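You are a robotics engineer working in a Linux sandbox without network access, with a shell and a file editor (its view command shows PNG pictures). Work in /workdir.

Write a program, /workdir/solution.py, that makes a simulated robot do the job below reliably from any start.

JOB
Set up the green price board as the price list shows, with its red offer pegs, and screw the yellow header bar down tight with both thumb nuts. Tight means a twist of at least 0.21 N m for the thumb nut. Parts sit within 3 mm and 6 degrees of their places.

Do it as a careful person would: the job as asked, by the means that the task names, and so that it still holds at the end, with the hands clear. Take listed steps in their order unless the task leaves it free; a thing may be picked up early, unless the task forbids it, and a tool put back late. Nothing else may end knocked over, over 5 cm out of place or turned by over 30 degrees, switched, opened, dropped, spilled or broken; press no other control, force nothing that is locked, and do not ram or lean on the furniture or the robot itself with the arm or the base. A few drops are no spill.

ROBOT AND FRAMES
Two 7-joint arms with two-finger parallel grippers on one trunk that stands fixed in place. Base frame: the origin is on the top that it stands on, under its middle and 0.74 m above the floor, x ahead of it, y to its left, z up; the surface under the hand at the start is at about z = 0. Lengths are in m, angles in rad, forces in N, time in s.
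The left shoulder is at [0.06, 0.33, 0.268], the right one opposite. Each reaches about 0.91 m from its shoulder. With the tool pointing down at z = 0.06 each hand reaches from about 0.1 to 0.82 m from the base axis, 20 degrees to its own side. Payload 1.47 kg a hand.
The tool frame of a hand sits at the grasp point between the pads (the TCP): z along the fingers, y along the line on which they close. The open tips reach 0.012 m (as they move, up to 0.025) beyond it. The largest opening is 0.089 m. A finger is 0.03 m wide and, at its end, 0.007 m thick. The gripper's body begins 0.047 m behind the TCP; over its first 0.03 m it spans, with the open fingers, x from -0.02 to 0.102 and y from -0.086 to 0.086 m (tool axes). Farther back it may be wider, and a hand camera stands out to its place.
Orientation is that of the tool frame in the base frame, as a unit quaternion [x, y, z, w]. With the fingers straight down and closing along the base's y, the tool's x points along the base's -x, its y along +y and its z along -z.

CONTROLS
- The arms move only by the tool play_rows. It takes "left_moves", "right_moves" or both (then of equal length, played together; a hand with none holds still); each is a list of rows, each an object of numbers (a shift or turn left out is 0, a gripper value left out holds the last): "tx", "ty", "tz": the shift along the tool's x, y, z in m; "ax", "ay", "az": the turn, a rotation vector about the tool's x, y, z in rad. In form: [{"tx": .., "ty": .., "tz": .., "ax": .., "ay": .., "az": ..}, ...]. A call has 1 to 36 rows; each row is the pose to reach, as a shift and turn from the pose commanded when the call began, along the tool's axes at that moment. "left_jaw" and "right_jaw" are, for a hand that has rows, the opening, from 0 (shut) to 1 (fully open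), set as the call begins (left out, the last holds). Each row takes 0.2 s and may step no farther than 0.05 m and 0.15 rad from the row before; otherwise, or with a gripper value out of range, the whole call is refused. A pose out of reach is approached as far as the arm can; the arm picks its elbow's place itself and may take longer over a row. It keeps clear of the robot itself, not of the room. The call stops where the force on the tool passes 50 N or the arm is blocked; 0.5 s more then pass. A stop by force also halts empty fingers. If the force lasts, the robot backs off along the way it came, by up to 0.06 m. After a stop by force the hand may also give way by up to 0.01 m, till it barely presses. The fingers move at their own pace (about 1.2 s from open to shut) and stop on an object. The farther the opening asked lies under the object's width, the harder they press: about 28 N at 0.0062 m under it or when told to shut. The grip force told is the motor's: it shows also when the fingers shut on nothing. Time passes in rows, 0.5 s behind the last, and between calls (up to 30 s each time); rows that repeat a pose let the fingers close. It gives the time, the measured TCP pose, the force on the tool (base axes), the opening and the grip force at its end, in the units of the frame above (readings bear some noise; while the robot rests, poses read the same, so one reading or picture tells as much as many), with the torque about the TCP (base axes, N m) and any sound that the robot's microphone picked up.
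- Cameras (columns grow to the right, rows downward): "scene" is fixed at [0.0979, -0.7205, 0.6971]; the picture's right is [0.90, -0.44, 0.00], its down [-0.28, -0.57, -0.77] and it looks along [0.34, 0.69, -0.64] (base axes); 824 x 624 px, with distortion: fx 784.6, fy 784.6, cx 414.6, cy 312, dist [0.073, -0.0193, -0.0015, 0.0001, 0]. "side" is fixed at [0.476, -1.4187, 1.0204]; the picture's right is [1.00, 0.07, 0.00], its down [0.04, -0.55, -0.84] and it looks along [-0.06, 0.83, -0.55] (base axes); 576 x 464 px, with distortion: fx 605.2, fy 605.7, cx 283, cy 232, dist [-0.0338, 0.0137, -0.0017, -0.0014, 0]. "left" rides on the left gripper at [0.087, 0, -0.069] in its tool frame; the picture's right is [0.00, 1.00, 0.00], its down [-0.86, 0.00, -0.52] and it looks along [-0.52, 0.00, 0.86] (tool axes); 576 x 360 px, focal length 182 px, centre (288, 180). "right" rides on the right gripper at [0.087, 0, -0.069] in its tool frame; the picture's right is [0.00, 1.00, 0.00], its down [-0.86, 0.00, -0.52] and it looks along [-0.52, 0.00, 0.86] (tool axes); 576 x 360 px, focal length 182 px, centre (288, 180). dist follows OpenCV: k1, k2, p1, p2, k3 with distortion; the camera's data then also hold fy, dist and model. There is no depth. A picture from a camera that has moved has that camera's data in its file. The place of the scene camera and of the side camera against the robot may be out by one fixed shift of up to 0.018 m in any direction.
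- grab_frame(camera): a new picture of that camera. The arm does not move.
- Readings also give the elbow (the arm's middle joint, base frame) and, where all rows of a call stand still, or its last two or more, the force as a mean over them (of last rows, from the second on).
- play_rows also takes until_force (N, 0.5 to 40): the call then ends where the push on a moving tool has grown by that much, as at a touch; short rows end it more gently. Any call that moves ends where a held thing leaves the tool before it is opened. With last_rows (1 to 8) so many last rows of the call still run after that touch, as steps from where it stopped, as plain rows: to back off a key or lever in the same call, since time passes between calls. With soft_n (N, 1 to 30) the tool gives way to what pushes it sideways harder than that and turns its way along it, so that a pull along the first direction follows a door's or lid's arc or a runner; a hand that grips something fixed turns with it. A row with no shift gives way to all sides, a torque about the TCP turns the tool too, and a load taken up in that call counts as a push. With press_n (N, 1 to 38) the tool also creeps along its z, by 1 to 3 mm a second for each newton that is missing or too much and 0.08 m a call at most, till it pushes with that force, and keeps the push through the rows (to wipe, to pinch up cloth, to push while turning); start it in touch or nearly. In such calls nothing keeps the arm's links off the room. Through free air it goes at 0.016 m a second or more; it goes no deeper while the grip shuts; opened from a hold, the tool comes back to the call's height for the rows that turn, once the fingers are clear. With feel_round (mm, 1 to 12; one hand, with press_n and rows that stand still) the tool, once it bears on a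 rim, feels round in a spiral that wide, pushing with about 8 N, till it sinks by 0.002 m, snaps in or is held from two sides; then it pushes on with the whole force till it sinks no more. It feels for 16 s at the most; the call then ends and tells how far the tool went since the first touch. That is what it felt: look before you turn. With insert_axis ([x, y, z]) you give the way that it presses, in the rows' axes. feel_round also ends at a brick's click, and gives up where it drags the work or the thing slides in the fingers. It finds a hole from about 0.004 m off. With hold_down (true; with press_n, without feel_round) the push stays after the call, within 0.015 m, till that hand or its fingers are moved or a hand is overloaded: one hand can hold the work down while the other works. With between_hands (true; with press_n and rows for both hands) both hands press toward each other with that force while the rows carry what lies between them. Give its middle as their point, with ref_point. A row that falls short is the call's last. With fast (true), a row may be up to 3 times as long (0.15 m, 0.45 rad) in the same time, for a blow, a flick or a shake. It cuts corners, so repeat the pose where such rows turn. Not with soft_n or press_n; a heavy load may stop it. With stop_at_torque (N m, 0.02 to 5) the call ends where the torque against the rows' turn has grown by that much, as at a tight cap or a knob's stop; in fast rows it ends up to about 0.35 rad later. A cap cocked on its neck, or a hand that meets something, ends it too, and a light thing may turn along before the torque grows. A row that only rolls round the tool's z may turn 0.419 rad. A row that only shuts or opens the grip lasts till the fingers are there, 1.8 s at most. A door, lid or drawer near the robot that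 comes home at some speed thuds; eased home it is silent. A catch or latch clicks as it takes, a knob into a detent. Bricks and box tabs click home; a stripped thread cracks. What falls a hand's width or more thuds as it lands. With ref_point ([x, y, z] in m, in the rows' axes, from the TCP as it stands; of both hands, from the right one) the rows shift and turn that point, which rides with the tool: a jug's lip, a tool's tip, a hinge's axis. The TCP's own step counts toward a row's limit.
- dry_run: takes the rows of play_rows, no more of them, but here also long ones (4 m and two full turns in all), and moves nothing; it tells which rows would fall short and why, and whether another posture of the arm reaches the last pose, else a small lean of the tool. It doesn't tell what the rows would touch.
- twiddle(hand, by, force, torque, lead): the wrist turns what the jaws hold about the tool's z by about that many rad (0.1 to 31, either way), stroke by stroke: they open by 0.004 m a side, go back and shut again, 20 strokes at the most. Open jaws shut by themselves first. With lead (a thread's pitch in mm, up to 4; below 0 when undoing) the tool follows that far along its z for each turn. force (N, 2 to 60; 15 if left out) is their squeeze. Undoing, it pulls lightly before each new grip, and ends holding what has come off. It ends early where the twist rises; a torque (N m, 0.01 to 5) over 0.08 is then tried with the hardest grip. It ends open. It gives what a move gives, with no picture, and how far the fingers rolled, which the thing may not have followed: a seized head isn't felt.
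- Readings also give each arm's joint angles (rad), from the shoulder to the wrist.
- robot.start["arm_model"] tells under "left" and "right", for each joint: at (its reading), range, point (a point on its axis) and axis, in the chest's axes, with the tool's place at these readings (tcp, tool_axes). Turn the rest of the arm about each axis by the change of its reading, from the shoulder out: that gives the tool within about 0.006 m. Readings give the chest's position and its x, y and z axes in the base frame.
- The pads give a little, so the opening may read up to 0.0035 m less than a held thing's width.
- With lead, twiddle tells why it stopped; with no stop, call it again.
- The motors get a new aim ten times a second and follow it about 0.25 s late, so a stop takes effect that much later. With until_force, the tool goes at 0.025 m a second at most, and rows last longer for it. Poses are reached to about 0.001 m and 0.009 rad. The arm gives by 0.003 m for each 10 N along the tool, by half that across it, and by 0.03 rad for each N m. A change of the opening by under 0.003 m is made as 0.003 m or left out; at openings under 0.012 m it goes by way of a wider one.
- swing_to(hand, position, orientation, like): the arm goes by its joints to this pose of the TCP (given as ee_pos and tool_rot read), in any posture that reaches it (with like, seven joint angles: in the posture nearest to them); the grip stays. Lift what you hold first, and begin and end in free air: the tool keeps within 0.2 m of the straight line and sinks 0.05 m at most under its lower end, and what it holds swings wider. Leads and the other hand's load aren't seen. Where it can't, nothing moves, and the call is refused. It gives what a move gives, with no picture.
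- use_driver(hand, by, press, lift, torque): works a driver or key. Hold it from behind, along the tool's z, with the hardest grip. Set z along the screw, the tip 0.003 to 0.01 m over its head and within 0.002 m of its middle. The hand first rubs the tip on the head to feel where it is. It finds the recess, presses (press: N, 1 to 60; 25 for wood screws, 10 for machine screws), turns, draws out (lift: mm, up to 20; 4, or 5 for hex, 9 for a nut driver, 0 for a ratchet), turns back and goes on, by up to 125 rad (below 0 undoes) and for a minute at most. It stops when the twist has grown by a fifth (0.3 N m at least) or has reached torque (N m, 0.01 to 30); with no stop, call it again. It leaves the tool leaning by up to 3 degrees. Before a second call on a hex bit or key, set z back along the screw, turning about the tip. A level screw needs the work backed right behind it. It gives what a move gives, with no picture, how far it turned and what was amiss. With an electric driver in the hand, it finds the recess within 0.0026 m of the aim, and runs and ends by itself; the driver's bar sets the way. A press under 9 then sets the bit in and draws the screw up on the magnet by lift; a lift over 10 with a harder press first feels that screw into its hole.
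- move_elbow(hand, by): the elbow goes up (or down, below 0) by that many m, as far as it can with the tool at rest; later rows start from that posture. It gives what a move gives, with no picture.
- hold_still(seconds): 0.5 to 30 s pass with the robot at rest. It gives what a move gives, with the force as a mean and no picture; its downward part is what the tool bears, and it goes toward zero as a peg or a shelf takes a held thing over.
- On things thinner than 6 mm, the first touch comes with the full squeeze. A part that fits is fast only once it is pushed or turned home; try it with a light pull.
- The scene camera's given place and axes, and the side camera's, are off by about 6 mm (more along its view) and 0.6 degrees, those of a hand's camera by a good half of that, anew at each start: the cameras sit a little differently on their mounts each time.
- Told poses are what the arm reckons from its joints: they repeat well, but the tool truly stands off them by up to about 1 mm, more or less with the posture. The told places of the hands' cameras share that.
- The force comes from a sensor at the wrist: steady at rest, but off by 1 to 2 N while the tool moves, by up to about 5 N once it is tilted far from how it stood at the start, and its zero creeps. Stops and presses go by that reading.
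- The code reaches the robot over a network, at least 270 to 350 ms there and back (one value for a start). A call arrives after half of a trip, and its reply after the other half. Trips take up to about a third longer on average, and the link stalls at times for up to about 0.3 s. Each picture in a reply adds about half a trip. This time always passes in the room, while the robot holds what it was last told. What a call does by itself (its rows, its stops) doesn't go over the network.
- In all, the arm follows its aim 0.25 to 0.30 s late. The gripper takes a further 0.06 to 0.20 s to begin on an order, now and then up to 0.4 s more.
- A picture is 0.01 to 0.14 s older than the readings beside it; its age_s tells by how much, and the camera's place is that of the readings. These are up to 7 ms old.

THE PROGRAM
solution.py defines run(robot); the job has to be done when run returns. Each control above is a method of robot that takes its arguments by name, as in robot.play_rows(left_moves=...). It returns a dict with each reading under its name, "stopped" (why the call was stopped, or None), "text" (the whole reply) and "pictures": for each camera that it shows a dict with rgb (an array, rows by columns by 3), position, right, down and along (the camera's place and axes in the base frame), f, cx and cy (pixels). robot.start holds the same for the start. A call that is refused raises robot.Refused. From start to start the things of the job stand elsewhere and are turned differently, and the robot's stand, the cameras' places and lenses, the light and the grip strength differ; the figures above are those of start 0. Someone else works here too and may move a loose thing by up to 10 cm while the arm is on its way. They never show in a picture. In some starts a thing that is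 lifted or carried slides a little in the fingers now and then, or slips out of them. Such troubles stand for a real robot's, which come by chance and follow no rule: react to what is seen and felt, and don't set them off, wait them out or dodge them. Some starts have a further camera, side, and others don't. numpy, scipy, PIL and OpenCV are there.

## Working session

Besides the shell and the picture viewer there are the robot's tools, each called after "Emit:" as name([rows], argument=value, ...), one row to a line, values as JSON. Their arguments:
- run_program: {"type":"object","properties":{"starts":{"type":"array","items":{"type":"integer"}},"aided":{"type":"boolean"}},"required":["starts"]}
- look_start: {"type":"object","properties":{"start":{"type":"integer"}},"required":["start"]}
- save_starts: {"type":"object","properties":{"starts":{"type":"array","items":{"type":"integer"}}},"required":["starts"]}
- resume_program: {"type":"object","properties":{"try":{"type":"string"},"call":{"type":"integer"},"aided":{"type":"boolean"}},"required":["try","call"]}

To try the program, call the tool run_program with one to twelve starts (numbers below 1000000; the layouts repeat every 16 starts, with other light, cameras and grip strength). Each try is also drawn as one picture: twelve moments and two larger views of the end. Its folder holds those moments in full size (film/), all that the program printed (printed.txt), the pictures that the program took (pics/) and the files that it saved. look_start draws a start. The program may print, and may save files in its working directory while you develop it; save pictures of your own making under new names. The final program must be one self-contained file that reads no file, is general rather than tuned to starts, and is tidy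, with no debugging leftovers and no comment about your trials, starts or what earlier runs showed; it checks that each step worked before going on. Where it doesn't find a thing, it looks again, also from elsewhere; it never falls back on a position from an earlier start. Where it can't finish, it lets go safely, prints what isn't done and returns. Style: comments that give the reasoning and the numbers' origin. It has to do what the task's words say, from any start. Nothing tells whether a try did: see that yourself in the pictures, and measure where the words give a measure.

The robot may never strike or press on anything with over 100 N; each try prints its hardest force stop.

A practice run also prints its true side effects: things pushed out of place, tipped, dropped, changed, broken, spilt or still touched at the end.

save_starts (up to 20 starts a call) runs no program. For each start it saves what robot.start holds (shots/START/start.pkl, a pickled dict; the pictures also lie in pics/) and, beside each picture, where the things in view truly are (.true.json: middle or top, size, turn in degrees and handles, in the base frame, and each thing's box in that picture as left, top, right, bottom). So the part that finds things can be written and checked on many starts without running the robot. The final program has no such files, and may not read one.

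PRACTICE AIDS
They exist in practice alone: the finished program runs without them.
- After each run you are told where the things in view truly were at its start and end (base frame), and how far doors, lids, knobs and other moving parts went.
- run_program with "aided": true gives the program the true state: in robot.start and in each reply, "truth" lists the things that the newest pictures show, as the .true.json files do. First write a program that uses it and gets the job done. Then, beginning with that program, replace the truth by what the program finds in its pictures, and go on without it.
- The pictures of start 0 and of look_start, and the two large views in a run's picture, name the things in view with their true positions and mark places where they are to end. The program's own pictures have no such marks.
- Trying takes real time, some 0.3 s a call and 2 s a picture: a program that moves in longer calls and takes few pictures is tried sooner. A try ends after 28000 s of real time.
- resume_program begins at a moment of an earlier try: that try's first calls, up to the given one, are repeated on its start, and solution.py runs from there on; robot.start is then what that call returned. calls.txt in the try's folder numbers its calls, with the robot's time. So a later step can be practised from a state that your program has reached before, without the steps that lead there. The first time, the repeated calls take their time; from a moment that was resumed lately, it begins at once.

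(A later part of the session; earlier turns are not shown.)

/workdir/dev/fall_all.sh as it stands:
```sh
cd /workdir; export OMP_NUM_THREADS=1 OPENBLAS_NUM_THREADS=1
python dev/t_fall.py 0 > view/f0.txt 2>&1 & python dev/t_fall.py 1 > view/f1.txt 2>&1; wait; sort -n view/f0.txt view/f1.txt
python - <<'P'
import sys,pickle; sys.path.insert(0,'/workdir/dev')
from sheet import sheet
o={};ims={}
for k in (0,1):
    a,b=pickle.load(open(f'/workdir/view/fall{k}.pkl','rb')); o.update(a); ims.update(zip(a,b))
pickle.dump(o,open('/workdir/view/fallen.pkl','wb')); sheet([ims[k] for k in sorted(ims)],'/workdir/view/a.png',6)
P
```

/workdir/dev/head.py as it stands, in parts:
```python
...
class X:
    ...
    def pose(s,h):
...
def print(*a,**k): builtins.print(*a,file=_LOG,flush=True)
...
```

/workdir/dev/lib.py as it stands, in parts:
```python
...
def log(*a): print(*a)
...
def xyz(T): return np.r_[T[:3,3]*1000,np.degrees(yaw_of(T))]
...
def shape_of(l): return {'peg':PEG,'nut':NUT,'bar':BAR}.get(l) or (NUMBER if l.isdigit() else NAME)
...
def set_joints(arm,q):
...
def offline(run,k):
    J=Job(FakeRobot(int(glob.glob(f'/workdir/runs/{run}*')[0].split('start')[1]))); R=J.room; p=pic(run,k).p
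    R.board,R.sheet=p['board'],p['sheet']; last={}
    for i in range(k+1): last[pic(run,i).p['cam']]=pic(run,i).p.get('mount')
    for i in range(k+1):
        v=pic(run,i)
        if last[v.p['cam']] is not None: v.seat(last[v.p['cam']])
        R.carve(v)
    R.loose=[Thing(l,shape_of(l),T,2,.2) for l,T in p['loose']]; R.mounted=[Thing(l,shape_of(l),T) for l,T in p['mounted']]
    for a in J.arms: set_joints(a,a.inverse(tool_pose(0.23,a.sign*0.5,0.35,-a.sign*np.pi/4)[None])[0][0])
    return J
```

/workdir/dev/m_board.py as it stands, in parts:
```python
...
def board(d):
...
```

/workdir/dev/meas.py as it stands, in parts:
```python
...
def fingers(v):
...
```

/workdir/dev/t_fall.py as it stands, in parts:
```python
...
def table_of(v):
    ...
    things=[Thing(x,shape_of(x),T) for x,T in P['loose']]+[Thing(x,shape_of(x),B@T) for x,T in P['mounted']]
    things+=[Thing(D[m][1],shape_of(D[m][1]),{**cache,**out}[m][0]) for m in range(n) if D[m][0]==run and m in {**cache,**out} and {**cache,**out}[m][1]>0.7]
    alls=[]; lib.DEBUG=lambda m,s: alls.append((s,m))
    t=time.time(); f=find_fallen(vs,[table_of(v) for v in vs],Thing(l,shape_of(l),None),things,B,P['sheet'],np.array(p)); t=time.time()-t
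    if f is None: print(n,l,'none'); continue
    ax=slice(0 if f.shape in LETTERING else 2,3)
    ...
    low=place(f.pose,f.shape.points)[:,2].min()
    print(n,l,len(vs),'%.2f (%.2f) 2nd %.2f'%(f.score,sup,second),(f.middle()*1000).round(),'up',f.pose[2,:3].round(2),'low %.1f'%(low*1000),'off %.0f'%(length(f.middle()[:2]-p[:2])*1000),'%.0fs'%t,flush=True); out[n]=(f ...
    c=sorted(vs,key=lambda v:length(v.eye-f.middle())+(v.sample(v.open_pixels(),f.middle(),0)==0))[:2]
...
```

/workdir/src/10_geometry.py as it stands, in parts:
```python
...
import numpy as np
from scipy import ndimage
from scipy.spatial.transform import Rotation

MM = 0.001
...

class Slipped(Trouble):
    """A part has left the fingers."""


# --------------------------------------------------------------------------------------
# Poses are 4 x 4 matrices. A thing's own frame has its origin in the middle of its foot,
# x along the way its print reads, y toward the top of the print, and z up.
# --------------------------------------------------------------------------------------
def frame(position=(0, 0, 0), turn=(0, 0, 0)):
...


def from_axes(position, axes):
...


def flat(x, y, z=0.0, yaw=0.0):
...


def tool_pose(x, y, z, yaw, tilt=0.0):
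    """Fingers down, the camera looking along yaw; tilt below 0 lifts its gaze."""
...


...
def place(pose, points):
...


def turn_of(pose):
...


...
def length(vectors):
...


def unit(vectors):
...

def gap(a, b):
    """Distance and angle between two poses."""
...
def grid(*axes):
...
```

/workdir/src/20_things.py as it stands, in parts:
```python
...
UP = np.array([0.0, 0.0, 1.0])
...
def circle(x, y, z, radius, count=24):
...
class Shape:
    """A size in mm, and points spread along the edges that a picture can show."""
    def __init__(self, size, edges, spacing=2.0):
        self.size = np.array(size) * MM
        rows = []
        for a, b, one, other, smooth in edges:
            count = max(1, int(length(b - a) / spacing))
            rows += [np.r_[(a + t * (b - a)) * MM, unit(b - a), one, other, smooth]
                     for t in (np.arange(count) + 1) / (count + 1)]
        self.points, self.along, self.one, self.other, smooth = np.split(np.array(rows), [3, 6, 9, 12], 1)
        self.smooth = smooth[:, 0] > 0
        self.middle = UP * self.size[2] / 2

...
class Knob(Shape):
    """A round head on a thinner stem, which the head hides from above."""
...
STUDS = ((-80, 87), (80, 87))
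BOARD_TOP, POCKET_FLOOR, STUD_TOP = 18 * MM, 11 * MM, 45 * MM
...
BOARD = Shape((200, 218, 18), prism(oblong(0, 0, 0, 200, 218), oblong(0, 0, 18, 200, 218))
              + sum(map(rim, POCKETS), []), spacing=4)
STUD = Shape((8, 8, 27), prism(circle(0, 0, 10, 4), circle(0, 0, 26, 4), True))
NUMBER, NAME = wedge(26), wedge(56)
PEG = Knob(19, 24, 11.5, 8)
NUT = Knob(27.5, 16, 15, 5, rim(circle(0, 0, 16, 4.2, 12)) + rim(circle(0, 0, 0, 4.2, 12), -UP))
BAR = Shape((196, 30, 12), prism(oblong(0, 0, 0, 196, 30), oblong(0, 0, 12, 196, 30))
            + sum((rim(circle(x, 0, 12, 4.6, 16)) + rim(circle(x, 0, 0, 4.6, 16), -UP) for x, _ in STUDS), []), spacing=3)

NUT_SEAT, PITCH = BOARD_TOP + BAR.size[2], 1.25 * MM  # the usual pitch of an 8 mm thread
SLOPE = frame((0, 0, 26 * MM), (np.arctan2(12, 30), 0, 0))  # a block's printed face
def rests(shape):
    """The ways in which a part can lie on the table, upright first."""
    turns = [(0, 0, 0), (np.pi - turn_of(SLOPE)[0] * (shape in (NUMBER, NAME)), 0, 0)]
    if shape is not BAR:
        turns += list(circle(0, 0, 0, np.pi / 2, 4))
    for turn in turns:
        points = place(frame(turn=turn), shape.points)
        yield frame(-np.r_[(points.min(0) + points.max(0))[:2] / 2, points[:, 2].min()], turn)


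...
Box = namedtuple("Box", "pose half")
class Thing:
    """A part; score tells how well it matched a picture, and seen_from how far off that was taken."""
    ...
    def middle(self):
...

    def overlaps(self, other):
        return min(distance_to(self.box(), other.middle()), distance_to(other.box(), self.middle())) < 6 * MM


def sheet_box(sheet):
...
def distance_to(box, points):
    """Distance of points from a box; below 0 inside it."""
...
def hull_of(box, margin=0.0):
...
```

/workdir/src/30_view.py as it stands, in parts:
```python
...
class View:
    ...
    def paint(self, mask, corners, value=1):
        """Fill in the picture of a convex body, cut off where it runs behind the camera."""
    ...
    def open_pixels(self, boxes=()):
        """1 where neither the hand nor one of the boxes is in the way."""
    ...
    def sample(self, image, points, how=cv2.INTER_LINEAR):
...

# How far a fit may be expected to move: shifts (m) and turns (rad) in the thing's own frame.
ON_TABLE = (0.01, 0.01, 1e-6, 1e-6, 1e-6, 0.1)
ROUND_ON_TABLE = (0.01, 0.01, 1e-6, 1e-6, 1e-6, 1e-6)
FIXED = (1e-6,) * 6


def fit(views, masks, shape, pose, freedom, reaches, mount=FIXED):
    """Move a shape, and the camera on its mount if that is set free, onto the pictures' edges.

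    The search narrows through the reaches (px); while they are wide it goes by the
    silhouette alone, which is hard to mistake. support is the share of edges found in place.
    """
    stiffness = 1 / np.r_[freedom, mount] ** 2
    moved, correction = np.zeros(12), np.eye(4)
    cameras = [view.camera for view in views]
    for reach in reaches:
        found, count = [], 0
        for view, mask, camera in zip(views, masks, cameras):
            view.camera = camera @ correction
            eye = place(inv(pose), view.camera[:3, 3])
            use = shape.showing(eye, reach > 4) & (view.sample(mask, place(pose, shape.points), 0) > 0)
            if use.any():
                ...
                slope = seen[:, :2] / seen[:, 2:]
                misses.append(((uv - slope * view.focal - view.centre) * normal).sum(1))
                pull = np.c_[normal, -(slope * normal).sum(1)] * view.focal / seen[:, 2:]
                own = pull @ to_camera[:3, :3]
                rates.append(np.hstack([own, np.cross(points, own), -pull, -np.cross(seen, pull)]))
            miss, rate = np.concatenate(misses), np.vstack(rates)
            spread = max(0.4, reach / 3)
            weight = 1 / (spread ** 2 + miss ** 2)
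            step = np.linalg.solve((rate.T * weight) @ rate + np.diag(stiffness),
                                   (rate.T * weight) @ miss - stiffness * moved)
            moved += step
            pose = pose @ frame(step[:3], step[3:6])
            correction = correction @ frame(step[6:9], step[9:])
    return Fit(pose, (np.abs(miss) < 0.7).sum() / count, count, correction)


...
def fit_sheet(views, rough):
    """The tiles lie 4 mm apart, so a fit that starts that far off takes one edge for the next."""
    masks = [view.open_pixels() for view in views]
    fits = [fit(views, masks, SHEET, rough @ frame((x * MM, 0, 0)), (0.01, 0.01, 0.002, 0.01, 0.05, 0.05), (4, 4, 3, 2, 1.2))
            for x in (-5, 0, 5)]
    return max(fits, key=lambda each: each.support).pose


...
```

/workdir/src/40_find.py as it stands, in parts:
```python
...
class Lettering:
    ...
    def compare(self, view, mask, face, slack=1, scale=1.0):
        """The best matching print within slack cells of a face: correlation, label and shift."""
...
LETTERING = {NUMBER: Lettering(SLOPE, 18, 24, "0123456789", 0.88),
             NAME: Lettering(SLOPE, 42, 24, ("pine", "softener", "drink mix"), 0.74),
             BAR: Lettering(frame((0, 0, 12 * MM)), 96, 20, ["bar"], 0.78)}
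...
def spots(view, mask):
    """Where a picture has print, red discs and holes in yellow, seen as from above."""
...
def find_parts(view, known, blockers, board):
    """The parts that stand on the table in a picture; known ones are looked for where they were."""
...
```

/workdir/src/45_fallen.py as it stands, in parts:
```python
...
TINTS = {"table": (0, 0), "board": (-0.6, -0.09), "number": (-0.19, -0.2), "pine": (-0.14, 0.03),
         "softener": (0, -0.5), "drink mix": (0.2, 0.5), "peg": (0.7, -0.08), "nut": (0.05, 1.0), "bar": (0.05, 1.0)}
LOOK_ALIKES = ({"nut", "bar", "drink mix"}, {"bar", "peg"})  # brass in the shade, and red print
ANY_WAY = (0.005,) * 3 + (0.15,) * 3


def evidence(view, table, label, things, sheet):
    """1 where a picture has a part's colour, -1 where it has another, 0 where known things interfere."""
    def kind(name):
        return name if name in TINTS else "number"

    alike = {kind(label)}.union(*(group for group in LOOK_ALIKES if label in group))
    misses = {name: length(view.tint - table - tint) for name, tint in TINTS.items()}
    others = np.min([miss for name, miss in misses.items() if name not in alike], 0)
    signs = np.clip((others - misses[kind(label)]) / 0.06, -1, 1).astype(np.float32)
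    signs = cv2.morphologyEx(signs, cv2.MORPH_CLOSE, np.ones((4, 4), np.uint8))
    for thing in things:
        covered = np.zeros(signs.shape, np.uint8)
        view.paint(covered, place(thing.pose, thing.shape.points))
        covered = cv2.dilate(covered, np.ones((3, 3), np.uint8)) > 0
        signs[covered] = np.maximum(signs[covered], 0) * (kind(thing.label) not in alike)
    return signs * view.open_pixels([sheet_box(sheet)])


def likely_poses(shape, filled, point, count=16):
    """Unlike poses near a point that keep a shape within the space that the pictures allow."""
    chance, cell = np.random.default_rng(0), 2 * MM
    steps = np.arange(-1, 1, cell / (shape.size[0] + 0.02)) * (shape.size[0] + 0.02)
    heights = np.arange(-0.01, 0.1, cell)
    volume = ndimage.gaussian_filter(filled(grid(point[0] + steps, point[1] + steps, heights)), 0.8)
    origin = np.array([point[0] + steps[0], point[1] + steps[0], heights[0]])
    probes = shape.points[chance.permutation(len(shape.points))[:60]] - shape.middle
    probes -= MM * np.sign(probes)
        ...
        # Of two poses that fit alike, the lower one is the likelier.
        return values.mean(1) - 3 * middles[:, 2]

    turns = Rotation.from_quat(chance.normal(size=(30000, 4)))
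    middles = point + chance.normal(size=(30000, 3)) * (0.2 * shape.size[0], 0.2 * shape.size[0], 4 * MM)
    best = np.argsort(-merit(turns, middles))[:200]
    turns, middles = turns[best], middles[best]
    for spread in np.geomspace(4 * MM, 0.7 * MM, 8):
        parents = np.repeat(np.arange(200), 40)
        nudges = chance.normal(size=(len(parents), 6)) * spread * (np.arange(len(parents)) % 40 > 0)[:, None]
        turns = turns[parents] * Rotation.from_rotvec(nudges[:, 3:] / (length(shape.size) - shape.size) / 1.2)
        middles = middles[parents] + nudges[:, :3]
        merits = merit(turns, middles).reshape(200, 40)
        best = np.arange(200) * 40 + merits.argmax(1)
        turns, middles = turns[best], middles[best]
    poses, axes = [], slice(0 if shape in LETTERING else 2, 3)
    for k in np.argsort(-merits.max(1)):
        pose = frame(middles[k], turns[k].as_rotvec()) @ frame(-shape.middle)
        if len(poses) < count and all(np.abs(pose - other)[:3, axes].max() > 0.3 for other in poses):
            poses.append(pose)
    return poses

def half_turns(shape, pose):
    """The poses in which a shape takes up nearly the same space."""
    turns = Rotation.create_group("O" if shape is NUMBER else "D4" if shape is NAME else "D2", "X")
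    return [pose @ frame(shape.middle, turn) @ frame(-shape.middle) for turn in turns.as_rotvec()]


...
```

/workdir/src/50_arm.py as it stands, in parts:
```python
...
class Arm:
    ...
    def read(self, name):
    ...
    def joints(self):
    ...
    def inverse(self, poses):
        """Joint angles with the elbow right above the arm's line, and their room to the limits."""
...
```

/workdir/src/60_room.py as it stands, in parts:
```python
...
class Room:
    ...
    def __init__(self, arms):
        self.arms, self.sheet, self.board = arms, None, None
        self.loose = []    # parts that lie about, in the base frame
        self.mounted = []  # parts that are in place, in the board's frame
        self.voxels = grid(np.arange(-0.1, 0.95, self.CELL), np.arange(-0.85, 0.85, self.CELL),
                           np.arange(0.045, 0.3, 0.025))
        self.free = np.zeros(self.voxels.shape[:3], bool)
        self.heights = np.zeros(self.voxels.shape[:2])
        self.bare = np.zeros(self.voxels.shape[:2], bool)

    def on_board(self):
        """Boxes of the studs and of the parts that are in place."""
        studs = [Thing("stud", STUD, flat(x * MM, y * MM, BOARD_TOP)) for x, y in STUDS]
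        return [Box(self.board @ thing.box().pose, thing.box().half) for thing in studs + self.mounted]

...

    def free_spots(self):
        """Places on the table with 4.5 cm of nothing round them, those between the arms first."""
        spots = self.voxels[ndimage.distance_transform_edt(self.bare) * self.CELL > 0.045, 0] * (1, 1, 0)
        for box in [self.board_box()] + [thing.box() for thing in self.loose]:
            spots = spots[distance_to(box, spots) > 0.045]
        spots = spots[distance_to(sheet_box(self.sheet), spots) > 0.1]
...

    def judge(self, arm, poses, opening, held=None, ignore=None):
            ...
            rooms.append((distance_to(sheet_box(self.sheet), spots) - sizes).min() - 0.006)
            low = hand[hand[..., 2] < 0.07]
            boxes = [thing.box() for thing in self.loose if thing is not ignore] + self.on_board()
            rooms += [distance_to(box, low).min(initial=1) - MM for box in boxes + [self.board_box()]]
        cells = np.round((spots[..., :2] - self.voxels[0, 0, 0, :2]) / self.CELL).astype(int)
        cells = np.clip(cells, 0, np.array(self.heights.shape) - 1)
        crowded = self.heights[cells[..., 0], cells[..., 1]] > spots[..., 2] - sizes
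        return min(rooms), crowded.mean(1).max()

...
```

```bash
cd /workdir && python - <<'E'
p='src/20_things.py'; s=open(p).read()
s=s.replace("PEG = Knob(19, 24, 11.5, 8)","PEG = Knob(18.7, 24, 11.2, 8)").replace("NUT = Knob(27.5, 16, 15, 5,","NUT = Knob(27.4, 16, 15.4, 4.6,")
s=s.replace("        self.size = np.array(size) * MM\n","        self.size, self.edges = np.array(size) * MM, edges\n")
s=s.replace('''NUT_SEAT, PITCH =''','''# The upper faces alone: all that shows of a part among others on the board.
LIDS = {shape: Shape(shape.size / MM, [edge for edge in shape.edges if edge[2][2] > 0.9])
        for shape in (NUMBER, NAME, PEG, NUT, BAR)}

NUT_SEAT, PITCH =''')
s=s.replace('''    if shape is not BAR:
        turns += list(circle(0, 0, 0, np.pi / 2, 4))''','''    turns += list(circle(0, 0, 0, np.pi / 2, 4 if shape in (NUMBER, NAME) else 2))''')
s=s.replace('''    turns = [(0, 0, 0), (np.pi - turn_of(SLOPE)[0] * (shape in (NUMBER, NAME)), 0, 0)]
    turns += list(circle(0, 0, 0, np.pi / 2, 4 if shape in (NUMBER, NAME) else 2))''','''    quarter = np.pi / 2
    if isinstance(shape, Knob):
        turns = [(0, 0, 0), (0, 2 * quarter, 0), (0, quarter, 0)]
    elif shape is BAR:
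        turns = [(0, 0, 0), (2 * quarter, 0, 0), (quarter, 0, 0)]
    else:
        turns = [(0, 0, 0), (2 * quarter - turn_of(SLOPE)[0], 0, 0), *circle(0, 0, 0, quarter, 4)]''')
s=s.replace('''    def overlaps(self, other):''','''    def stands(self):
        """Upright on the table, as all parts are at the start."""
        return self.pose[2, 2] > 0.99 and abs(self.pose[2, 3]) < 3 * MM

    def overlaps(self, other):''')
open(p,'w').write(s)

p='src/30_view.py'; s=open(p).read()
s=s.replace("# How far a fit may be expected to move: shifts (m) and turns (rad) in the thing's own frame.","# How far a fit may be expected to move: shifts (m) and turns (rad) along the base's axes.")
s=s.replace("FIXED = (1e-6,) * 6","ANY_WAY = (0.005,) * 3 + (0.15,) * 3\nFIXED = (1e-6,) * 6")
s=s.replace("reaches, mount=FIXED):\n    \"\"\"Move","reaches, mount=FIXED, axes=np.eye(3)):\n    \"\"\"Move")
s=s.replace("    stiffness = 1 / np.r_[freedom, mount] ** 2\n","    basis = block_diag(*[pose[:3, :3].T @ axes] * 2, np.eye(6))\n    stiffness = basis / np.r_[freedom, mount] ** 2 @ basis.T\n")
s=s.replace("""rate + np.diag(stiffness),
                                   (rate.T * weight) @ miss - stiffness * moved)""","""rate + stiffness, (rate.T * weight) @ miss - stiffness @ moved)""")
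s=s.replace("(0.01, 0.01, 0.002, 0.01, 0.05, 0.05), (4, 4, 3, 2, 1.2))","(0.01, 0.01, 0.002, 0.005, 0.005, 0.05),\n                (4, 4, 3, 2, 1.2))")
open(p,'w').write(s)
p='src/10_geometry.py'; s=open(p).read()
s=s.replace("from scipy import ndimage\n","from scipy import ndimage\nfrom scipy.linalg import block_diag\n")
s=s.replace('''class Slipped(Trouble):
    """A part has left the fingers."""
''','''class Slipped(Trouble):
    """A part has left the fingers."""


class Blocked(Trouble):
    """Something stands in the way on the board."""
''')
open(p,'w').write(s)

p='src/45_fallen.py'; s=open(p).read()
s=s.replace("ANY_WAY = (0.005,) * 3 + (0.15,) * 3\n","")
s=s.replace('''def evidence(view, table, label, things, sheet):''','''def evidence(view, room, label):''').replace("    misses = {name: length(view.tint - table - tint) for name, tint in TINTS.items()}","    tints = view.tint - room.table_tint(view)\n    misses = {name: length(tints - tint) for name, tint in TINTS.items()}")
s=s.replace("    signs = cv2.morphologyEx(signs,","    signs[(view.grey < 25) & (signs < 0) & (view.green < 0)] = 0  # too dark to have a colour\n    signs = cv2.morphologyEx(signs,")
s=s.replace("    for thing in things:\n        covered","    for thing in room.parts():\n        covered").replace("[sheet_box(sheet)])\n\n\ndef likely","[sheet_box(room.sheet)])\n\n\ndef likely")
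s=s.replace("count=16","count=10").replace("30000","20000").replace("[:200]","[:120]").replace("arange(200)","arange(120)").replace("reshape(200, 40)","reshape(120, 40)")
a=s.index('def half_turns')
s=s[:a]+'''def rival_poses(shape, pose, floors):
    """Poses that take up nearly the same space as a given one: turned over, or come to rest."""
    turns = Rotation.create_group("O" if shape is NUMBER else "D4" if shape is NAME else "D2", "X")
    poses = [pose @ frame(shape.middle, turn) @ frame(-shape.middle) for turn in turns.as_rotvec()]
    x, y, _ = place(pose, shape.middle)
    level = pose[:3, np.abs(pose[2, :3]).argmin()]
    for floor, rest in itertools.product(floors, rests(shape)):
        count = 4 if shape in LETTERING else 1 if abs(rest[2, 2]) > 0.9 else 8
        yaws = np.arctan2(level[1], level[0]) + np.arange(count) * 2 * np.pi / count
        poses += [flat(x, y, floor, yaw) @ rest for yaw in yaws]
    return poses


def best_pose(views, masks, lost, filled, fits):
    """Of several fits, the one that explains most: edges, colour and print."""
    shape, most = lost.shape, max(each.count for each in fits) + 1

    def merit(match):
        inner = place(match.pose, shape.middle + 0.9 * (shape.points - shape.middle))
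        total = (match.support - 0.4) * match.count / most + 0.3 * filled(inner).mean()
        if shape in LETTERING:
            prints = [LETTERING[shape].compare(view, mask, match.pose @ LETTERING[shape].face, 2)
                      for view, mask in zip(views, masks)]
            scores = [score * (label == lost.label) for score, label, _ in prints if label]
            total += 0.4 * (max(scores) - 0.5) if scores else 0
        return total

    return max(sorted(fits, key=lambda each: -each.support)[:20], key=merit)


def find_fallen(views, room, lost):
    """The best match for a lost part within 25 cm of where it was; its score is its edges' support.

    Colour tells which space it may take up in all pictures at once, and edges tell the rest.
    """
    shape, maps = lost.shape, [evidence(view, room, lost.label) for view in views]
    masks = [view.open_pixels([sheet_box(room.sheet)]) for view in views]
    # The board counts as solid up to the floors of its pockets.
    solids = [Box(room.board, BOARD.size / 2 * (1, 1, 0) + UP * POCKET_FLOOR)] + [each.box() for each in room.parts()]

    def filled(points):
        signs = np.array([view.sample(signs, points, 0) for view, signs in zip(views, maps)])
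        share = (signs.sum(0) + np.minimum(signs, 0).sum(0)) / np.maximum(np.abs(signs).sum(0), 3)
        share, hopeful = np.where(points[..., 2] < -MM, -1, np.maximum(share, -1)), share > -1
        for box in solids:
            share[hopeful] = np.where(distance_to(box, points[hopeful]) < -3 * MM, -1, share[hopeful])
        return share

    def settle(poses):
        return [fit(views, masks, shape, pose, ANY_WAY, (4, 3, 2, 1.2)) for pose in poses]

    steps, (x, y, _) = np.arange(-0.25, 0.25, 4 * MM), lost.middle()
    points = grid(x + steps, y + steps, np.arange(2 * MM, 0.075, 4 * MM))
    bulk = ndimage.gaussian_filter(np.maximum(filled(points), 0), 1.6, mode="constant")
    peaks = (bulk == ndimage.maximum_filter(bulk, 9 if shape is not BAR else 41)) & (bulk > 0.15)
    points, bulk = points[peaks], bulk[peaks]
    # Near places come first, and those where something tall stood before come last.
    bulk *= np.exp(-length(points - (x, y, 0)) / 0.2) / (1 + 2 * (room.height_at(points) > 0.08))
    best = Thing(lost.label, shape, lost.pose)
    for peak in points[np.argsort(-bulk)[:4]]:
        floors = (POCKET_FLOOR, BOARD_TOP) if distance_to(room.board_box(), peak * (1, 1, 0)) < 0 else (0,)
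        fits = settle(likely_poses(shape, filled, peak))
        for _ in range(2):
            match = best_pose(views, masks, lost, filled, fits)
            fits += settle(rival_poses(shape, match.pose, floors))
            if gap(match.pose, best_pose(views, masks, lost, filled, fits).pose)[0] < 2 * MM:
                break
        match = best_pose(views, masks, lost, filled, fits)
        if match.support > best.score and filled(place(match.pose, shape.middle[None]))[0] > -0.5:
            best = Thing(lost.label, shape, squared(shape, match.pose), match.support)
        if best.score > SURE:
            break
    return best


def squared(shape, pose):
    """A round part's pose with its y axis level, which is the way to grip it."""
    if shape in LETTERING or abs(pose[2, 2]) > 0.99:
        return pose
    level = unit(np.cross(UP, pose[:3, 2]))
    return from_axes(pose[:3, 3], [np.cross(level, pose[:3, 2]), level, pose[:3, 2]])
'''
s=s.replace('''LOOK_ALIKES = ({"nut", "bar", "drink mix"}, {"bar", "peg"})  # brass in the shade, and red print
''','''LOOK_ALIKES = ({"nut", "bar", "drink mix"}, {"bar", "peg"})  # brass in the shade, and red print
SURE = 0.7  # true poses get 0.7 to 0.95 of their edges matched, and chance ones up to 0.65
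''')
open(p,'w').write(s)

p='src/60_room.py'; s=open(p).read()
a=s.index('    def on_board'); b=s.index('    def free_spots')
s=s[:a]+'''    def parts(self):
        """All known parts and the studs, in the base frame."""
        studs = [Thing("stud", STUD, flat(x * MM, y * MM, BOARD_TOP)) for x, y in STUDS]
        return self.loose + [Thing(each.label, each.shape, self.board @ each.pose) for each in studs + self.mounted]

    def board_box(self):
        return Thing("board", BOARD, self.board).box()

    def blockers(self, view=None, thing=None):
        """What may hide the table; with a view and a thing, what stands between the two."""
        parts = [each for each in self.parts() if not each.stands()] if thing is None else \\
            [each for each in self.parts() if length(each.middle() - view.eye) < length(thing.middle() - view.eye) - 0.01]
        return [sheet_box(self.sheet)] + [each.box() for each in parts]

    def height_at(self, points):
        cells = np.round((points[..., :2] - self.voxels[0, 0, 0, :2]) / self.CELL).astype(int)
        cells = np.clip(cells, 0, np.array(self.heights.shape) - 1)
        return self.heights[cells[..., 0], cells[..., 1]]

    def table_tint(self, view):
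        """The table's colour, as it is round the board and where it was seen bare."""
        rings = place(self.board, np.vstack([circle(0, 0, 0, radius, 60) for radius in (0.16, 0.2, 0.25)]))
        points = np.vstack([rings, self.voxels[self.bare, 0][::7] * (1, 1, 0)])
        points = points[view.sample(view.open_pixels([sheet_box(self.sheet), self.board_box()]), points, 0) > 0]
        return np.median(view.sample(view.tint, points), 0) if len(points) > 30 else np.full(2, np.inf)

    def carve(self, view):
        """Air is free wherever a picture shows bare table, or the board, behind it."""
        mask = view.open_pixels([sheet_box(self.sheet)])
        # The table's tint varies by about 0.1 under shadows and glare; white and grey lie 0.2 off.
        tints = cv2.GaussianBlur(view.tint, (0, 0), 0.9) - self.table_tint(view)
        bare = np.uint8((np.abs(tints) < (0.12, 0.16)).all(2))
        floor = self.voxels[:, :, 0] * (1, 1, 0)
        self.bare |= (view.sample(bare * mask, floor, 0) > 0) & (length(floor - view.eye) < 0.45)
        view.paint(bare, hull_of(self.board_box()))
        bare = cv2.erode(bare * mask, np.ones((4, 4), np.uint8))
        self.free |= (view.sample(bare, self.voxels, 0) > 0) & (self.voxels[..., 2] < view.eye[2] - 0.02)
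        # Things stand on the table, so each column is taken up to its lowest free level.
        lowest = self.free.argmax(2)
        heights = np.where(self.free.any(2), self.voxels[0, 0, lowest, 2] * (lowest > 0), 0.29)
        self.heights = ndimage.maximum_filter(heights, 3)

    def confirm(self, views, thing):
        """Fit a loose part where it is thought to be; False only if the pictures show it gone."""
        masks = [view.open_pixels(self.blockers(view, thing)) for view in views]
        freedom = ROUND_ON_TABLE if thing.shape not in LETTERING and thing.stands() else ON_TABLE
        found = fit(views, masks, thing.shape, thing.pose, freedom, (3, 2, 1.2))
        distance = min(length(thing.middle() - view.eye) for view in views)
        if found.count > 30 and found.support > 0.65 and distance < thing.seen_from:
            thing.pose, thing.seen_from = found.pose, distance
        if found.count > 30 and found.support < 0.65: log("  confirm", thing.label, "%.2f" % found.support, found.count, xyz(thing.pose))  #DBG
        return found.count < 30 or found.support > 0.45

    def note(self, view):
        """Bring the loose parts up to date with a picture."""
        self.carve(view)
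        mask = view.open_pixels(self.blockers())
        seen = [thing for thing in self.loose if length(thing.middle() - view.eye) < 0.45
                and view.sample(mask, thing.middle(), 0) and thing.stands()]
        found = find_parts(view, seen, self.blockers(), self.board_box())
        for old in list(self.loose):
            distance = length(old.middle() - view.eye)
            same = [new for new in found if new.overlaps(old)]
            if same and (not old.stands() or old.seen_from < 0.8 * distance and gap(old.pose, same[0].pose)[0] < 8 * MM):
                found = [new for new in found if new not in same]
            elif same and same[0].label == old.label:
                old.pose, old.seen_from = same[0].pose, distance
                found.remove(same[0])
            elif same:
                self.loose.remove(old)
            elif distance < 0.22 and not self.confirm([view], old):
                self.loose.remove(old)
                self.lost.append(old)
        for new in found:
            # A part that someone has moved turns up within 10 cm of where it was.
            known = [old for old in self.lost if old.label == new.label and gap(old.pose, new.pose)[0] < 0.13]
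            self.lost = [old for old in self.lost if old not in known[:1]]
        self.loose += found

'''+s[b:]
s=s.replace("        self.mounted = []  # parts that are in place, in the board's frame\n","        self.mounted = []  # parts that are in place, in the board's frame\n        self.lost = []     # parts that are no longer where they were, at their last known poses\n")
s=s.replace("boxes = [thing.box() for thing in self.loose if thing is not ignore] + self.on_board()","boxes = [thing.box() for thing in self.parts() if thing is not ignore]")
s=s.replace("low = hand[hand[..., 2] < 0.07]","low = hand[hand[..., 2] < 0.09]")
a=s.index("        cells = np.round((spots"); b=s.index("        return min(rooms)")
s=s[:a]+"        crowded = self.height_at(spots) > spots[..., 2] - sizes\n"+s[b:]
open(p,'w').write(s)

p='dev/t_fall.py'; s=open(p).read()
s=s.replace("    alls=[]; lib.DEBUG=lambda m,s: alls.append((s,m))\n","    R=offline(run,15).room if run not in RR else RR[run]; RR[run]=R; R.board=B; R.loose=things; R.mounted=[]\n")
s=s.replace("find_fallen(vs,[table_of(v) for v in vs],Thing(l,shape_of(l),None),things,B,P['sheet'],np.array(p))","find_fallen(vs,R,Thing(l,shape_of(l),frame(p)))")
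s=s.replace("out={}\n","out={}; RR={}\n").replace("f is None","f.score==0")
a=s.index("    second="); b=s.index("    low=")
s=s[:a]+s[b:]
s=s.replace("'%.2f (%.2f) 2nd %.2f'%(f.score,sup,second)","'%.2f'%f.score").replace("[m][1]>0.7","[m][1]>0.6")
open(p,'w').write(s)
p='dev/lib.py'; s=open(p).read()
s=s.replace("for a in J.arms: set_joints(a,a.inverse(tool_pose(0.23,a.sign*0.5,0.35,-a.sign*np.pi/4)[None])[0][0])","for a in J.arms: set_joints(a,a.inverse(tool_pose(0.23,a.sign*0.5,0.35,-a.sign*np.pi/4)[None])[0][0]); a.resting=a.joints()")
open(p,'w').write(s)
E
rm view/fallen.pkl; time bash dev/fall_all.sh
```

```text
0 drink mix 4 0.68 [398.  63.  15.] up [ 0.01  0.96 -0.26] low -1.3 off 48 15s
1 nut 5 0.56 [292. 207.  34.] up [-0.98  0.   -0.2 ] low 18.7 off 33 5s
2 6 5 0.90 [377.  25.  17.] up [0.   0.01 1.  ] low 0.4 off 28 7s
3 bar 6 0.96 [234. 132.  33.] up [ 0.24 -0.2   0.95] low 1.1 off 45 26s
4 peg 6 0.87 [315. -30.  13.] up [ 0.01  0.02 -1.  ] low 1.0 off 59 4s
5 nut 6 0.61 [321. 105.  29.] up [-0.85  0.    0.52] low 15.7 off 4 7s
6 8 6 0.77 [270.  72.  14.] up [ 1.    0.   -0.01] low 0.5 off 28 8s
7 peg 5 0.81 [242.  83.  10.] up [-1.   -0.   -0.01] low 0.1 off 34 3s
8 nut 5 0.87 [271. -47.   7.] up [0.   0.01 1.  ] low -1.1 off 63 5s
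9 3 4 0.89 [341.  47.  27.] up [-0.01  0.37 -0.93] low 18.0 off 55 6s
10 peg 4 0.68 [410. -67.  31.] up [-0.03 -0.04 -1.  ] low 19.0 off 22 4s
11 6 3 0.84 [440. -68.  13.] up [1.   0.02 0.04] low -0.7 off 104 6s
12 peg 6 0.76 [269.  85.  23.] up [ 0.01 -0.01  1.  ] low 10.7 off 3 4s
13 drink mix 3 0.89 [439.  74.  15.] up [-0.01 -1.    0.  ] low -0.6 off 54 5s
14 nut 6 0.45 [241. -38.  24.] up [-0.86  0.   -0.51] low 8.0 off 33 4s
15 8 3 0.85 [434.  20.  13.] up [ 1.   -0.01  0.03] low -0.2 off 40 5s
16 nut 2 0.97 [239. -46.  20.] up [-0.49 -0.    0.87] low 9.3 off 248 5s
17 softener 3 0.90 [412. -22.   9.] up [ 0.01  0.38 -0.92] low -0.8 off 21 6s
18 0 4 0.83 [248.  18.  34.] up [-0.   -0.01  1.  ] low 18.2 off 87 7s
19 nut 5 0.82 [168. 292.   8.] up [-0.02 -0.03 -1.  ] low -0.4 off 200 5s
20 bar 6 0.72 [290. 177.   6.] up [ 0.   -0.01 -1.  ] low 0.2 off 31 15s
21 peg 6 0.74 [249. 142.  10.] up [-1.    0.   -0.05] low -0.3 off 114 4s
22 softener 3 0.72 [455.  -8.  16.] up [-0.08  0.02  1.  ] low -2.9 off 86 6s
23 8 5 0.86 [274. 129.  10.] up [ 0.    0.39 -0.92] low 0.2 off 76 7s
24 6 6 0.86 [143.  28.   9.] up [-0.01  0.38 -0.92] low -0.1 off 96 22s
25 peg 5 0.88 [193. -68.  10.] up [-1.   -0.   -0.01] low 0.9 off 50 5s
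26 drink mix 6 0.87 [ 307. -110.   16.] up [-0. -1.  0.] low 1.3 off 48 7s
27 nut 5 0.89 [236. 183.   9.] up [0.   0.02 1.  ] low 0.5 off 166 6s
28 6 5 0.89 [360. 192.  16.] up [-0.   -1.    0.01] low 0.8 off 47 7s
29 bar 5 0.96 [183. -33.   6.] up [-0.  0.  1.] low 0.1 off 11 19s
30 nut 5 0.97 [255. 150.   7.] up [-0.01  0.02  1.  ] low -0.8 off 150 5s
31 softener 5 0.57 [336.  30.  46.] up [-0.4  -0.45 -0.8 ] low 16.1 off 11 12s
33 peg 3 0.73 [396. -11.   9.] up [-1.   -0.    0.04] low -0.6 off 64 4s
34 nut 5 0.88 [342. 204.  32.] up [-1.    0.   -0.01] low 18.7 off 18 4s
35 pine 6 0.87 [267. -37.  15.] up [0.   1.   0.02] low -0.6 off 44 7s
36 6 6 0.89 [287.  84.  34.] up [-0.    1.    0.02] low 18.5 off 26 8s
37 8 6 0.90 [351. -16.  16.] up [-0. -1.  0.] low 0.7 off 54 7s
38 peg 6 0.86 [287. -18.  31.] up [-0.01 -0.02 -1.  ] low 18.7 off 32 5s
39 nut 6 0.87 [311.  74.   7.] up [-0.01 -0.01  1.  ] low -1.1 off 20 5s
40 pine 6 0.51 [287. -49.  33.] up [ 0.02  1.   -0.03] low 17.6 off 13 13s
41 8 5 0.89 [354.  91.  16.] up [ 0.   -0.01  1.  ] low 0.0 off 93 7s
42 softener 6 0.91 [170. -68.  17.] up [-0.02  0.01  1.  ] low 0.4 off 89 7s
43 6 6 0.78 [ 213. -105.   13.] up [-1.    0.01  0.03] low -0.2 off 60 8s
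44 8 6 0.85 [284.   2.  15.] up [ 0. -1.  0.] low 0.2 off 16 8s
45 peg 6 0.82 [293. -28.  10.] up [-1.   -0.    0.02] low 0.2 off 4 4s
46 nut 4 0.74 [324.  46.  26.] up [-1.    0.   -0.02] low 12.0 off 35 4s
47 softener 4 0.95 [380. -93.  16.] up [0.   0.03 1.  ] low 0.0 off 78 5s
48 6 5 0.87 [302. 171.  32.] up [ 0.   -0.86  0.52] low 10.4 off 30 10s
49 0 4 0.93 [366. -49.  13.] up [-1.    0.    0.02] low -0.4 off 9 9s
50 nut 2 0.97 [  72. -131.    7.] up [-0.01  0.01  1.  ] low -1.0 off 63 4s
real	3m23.053s
user	5m47.030s
sys	0m39.978s
```

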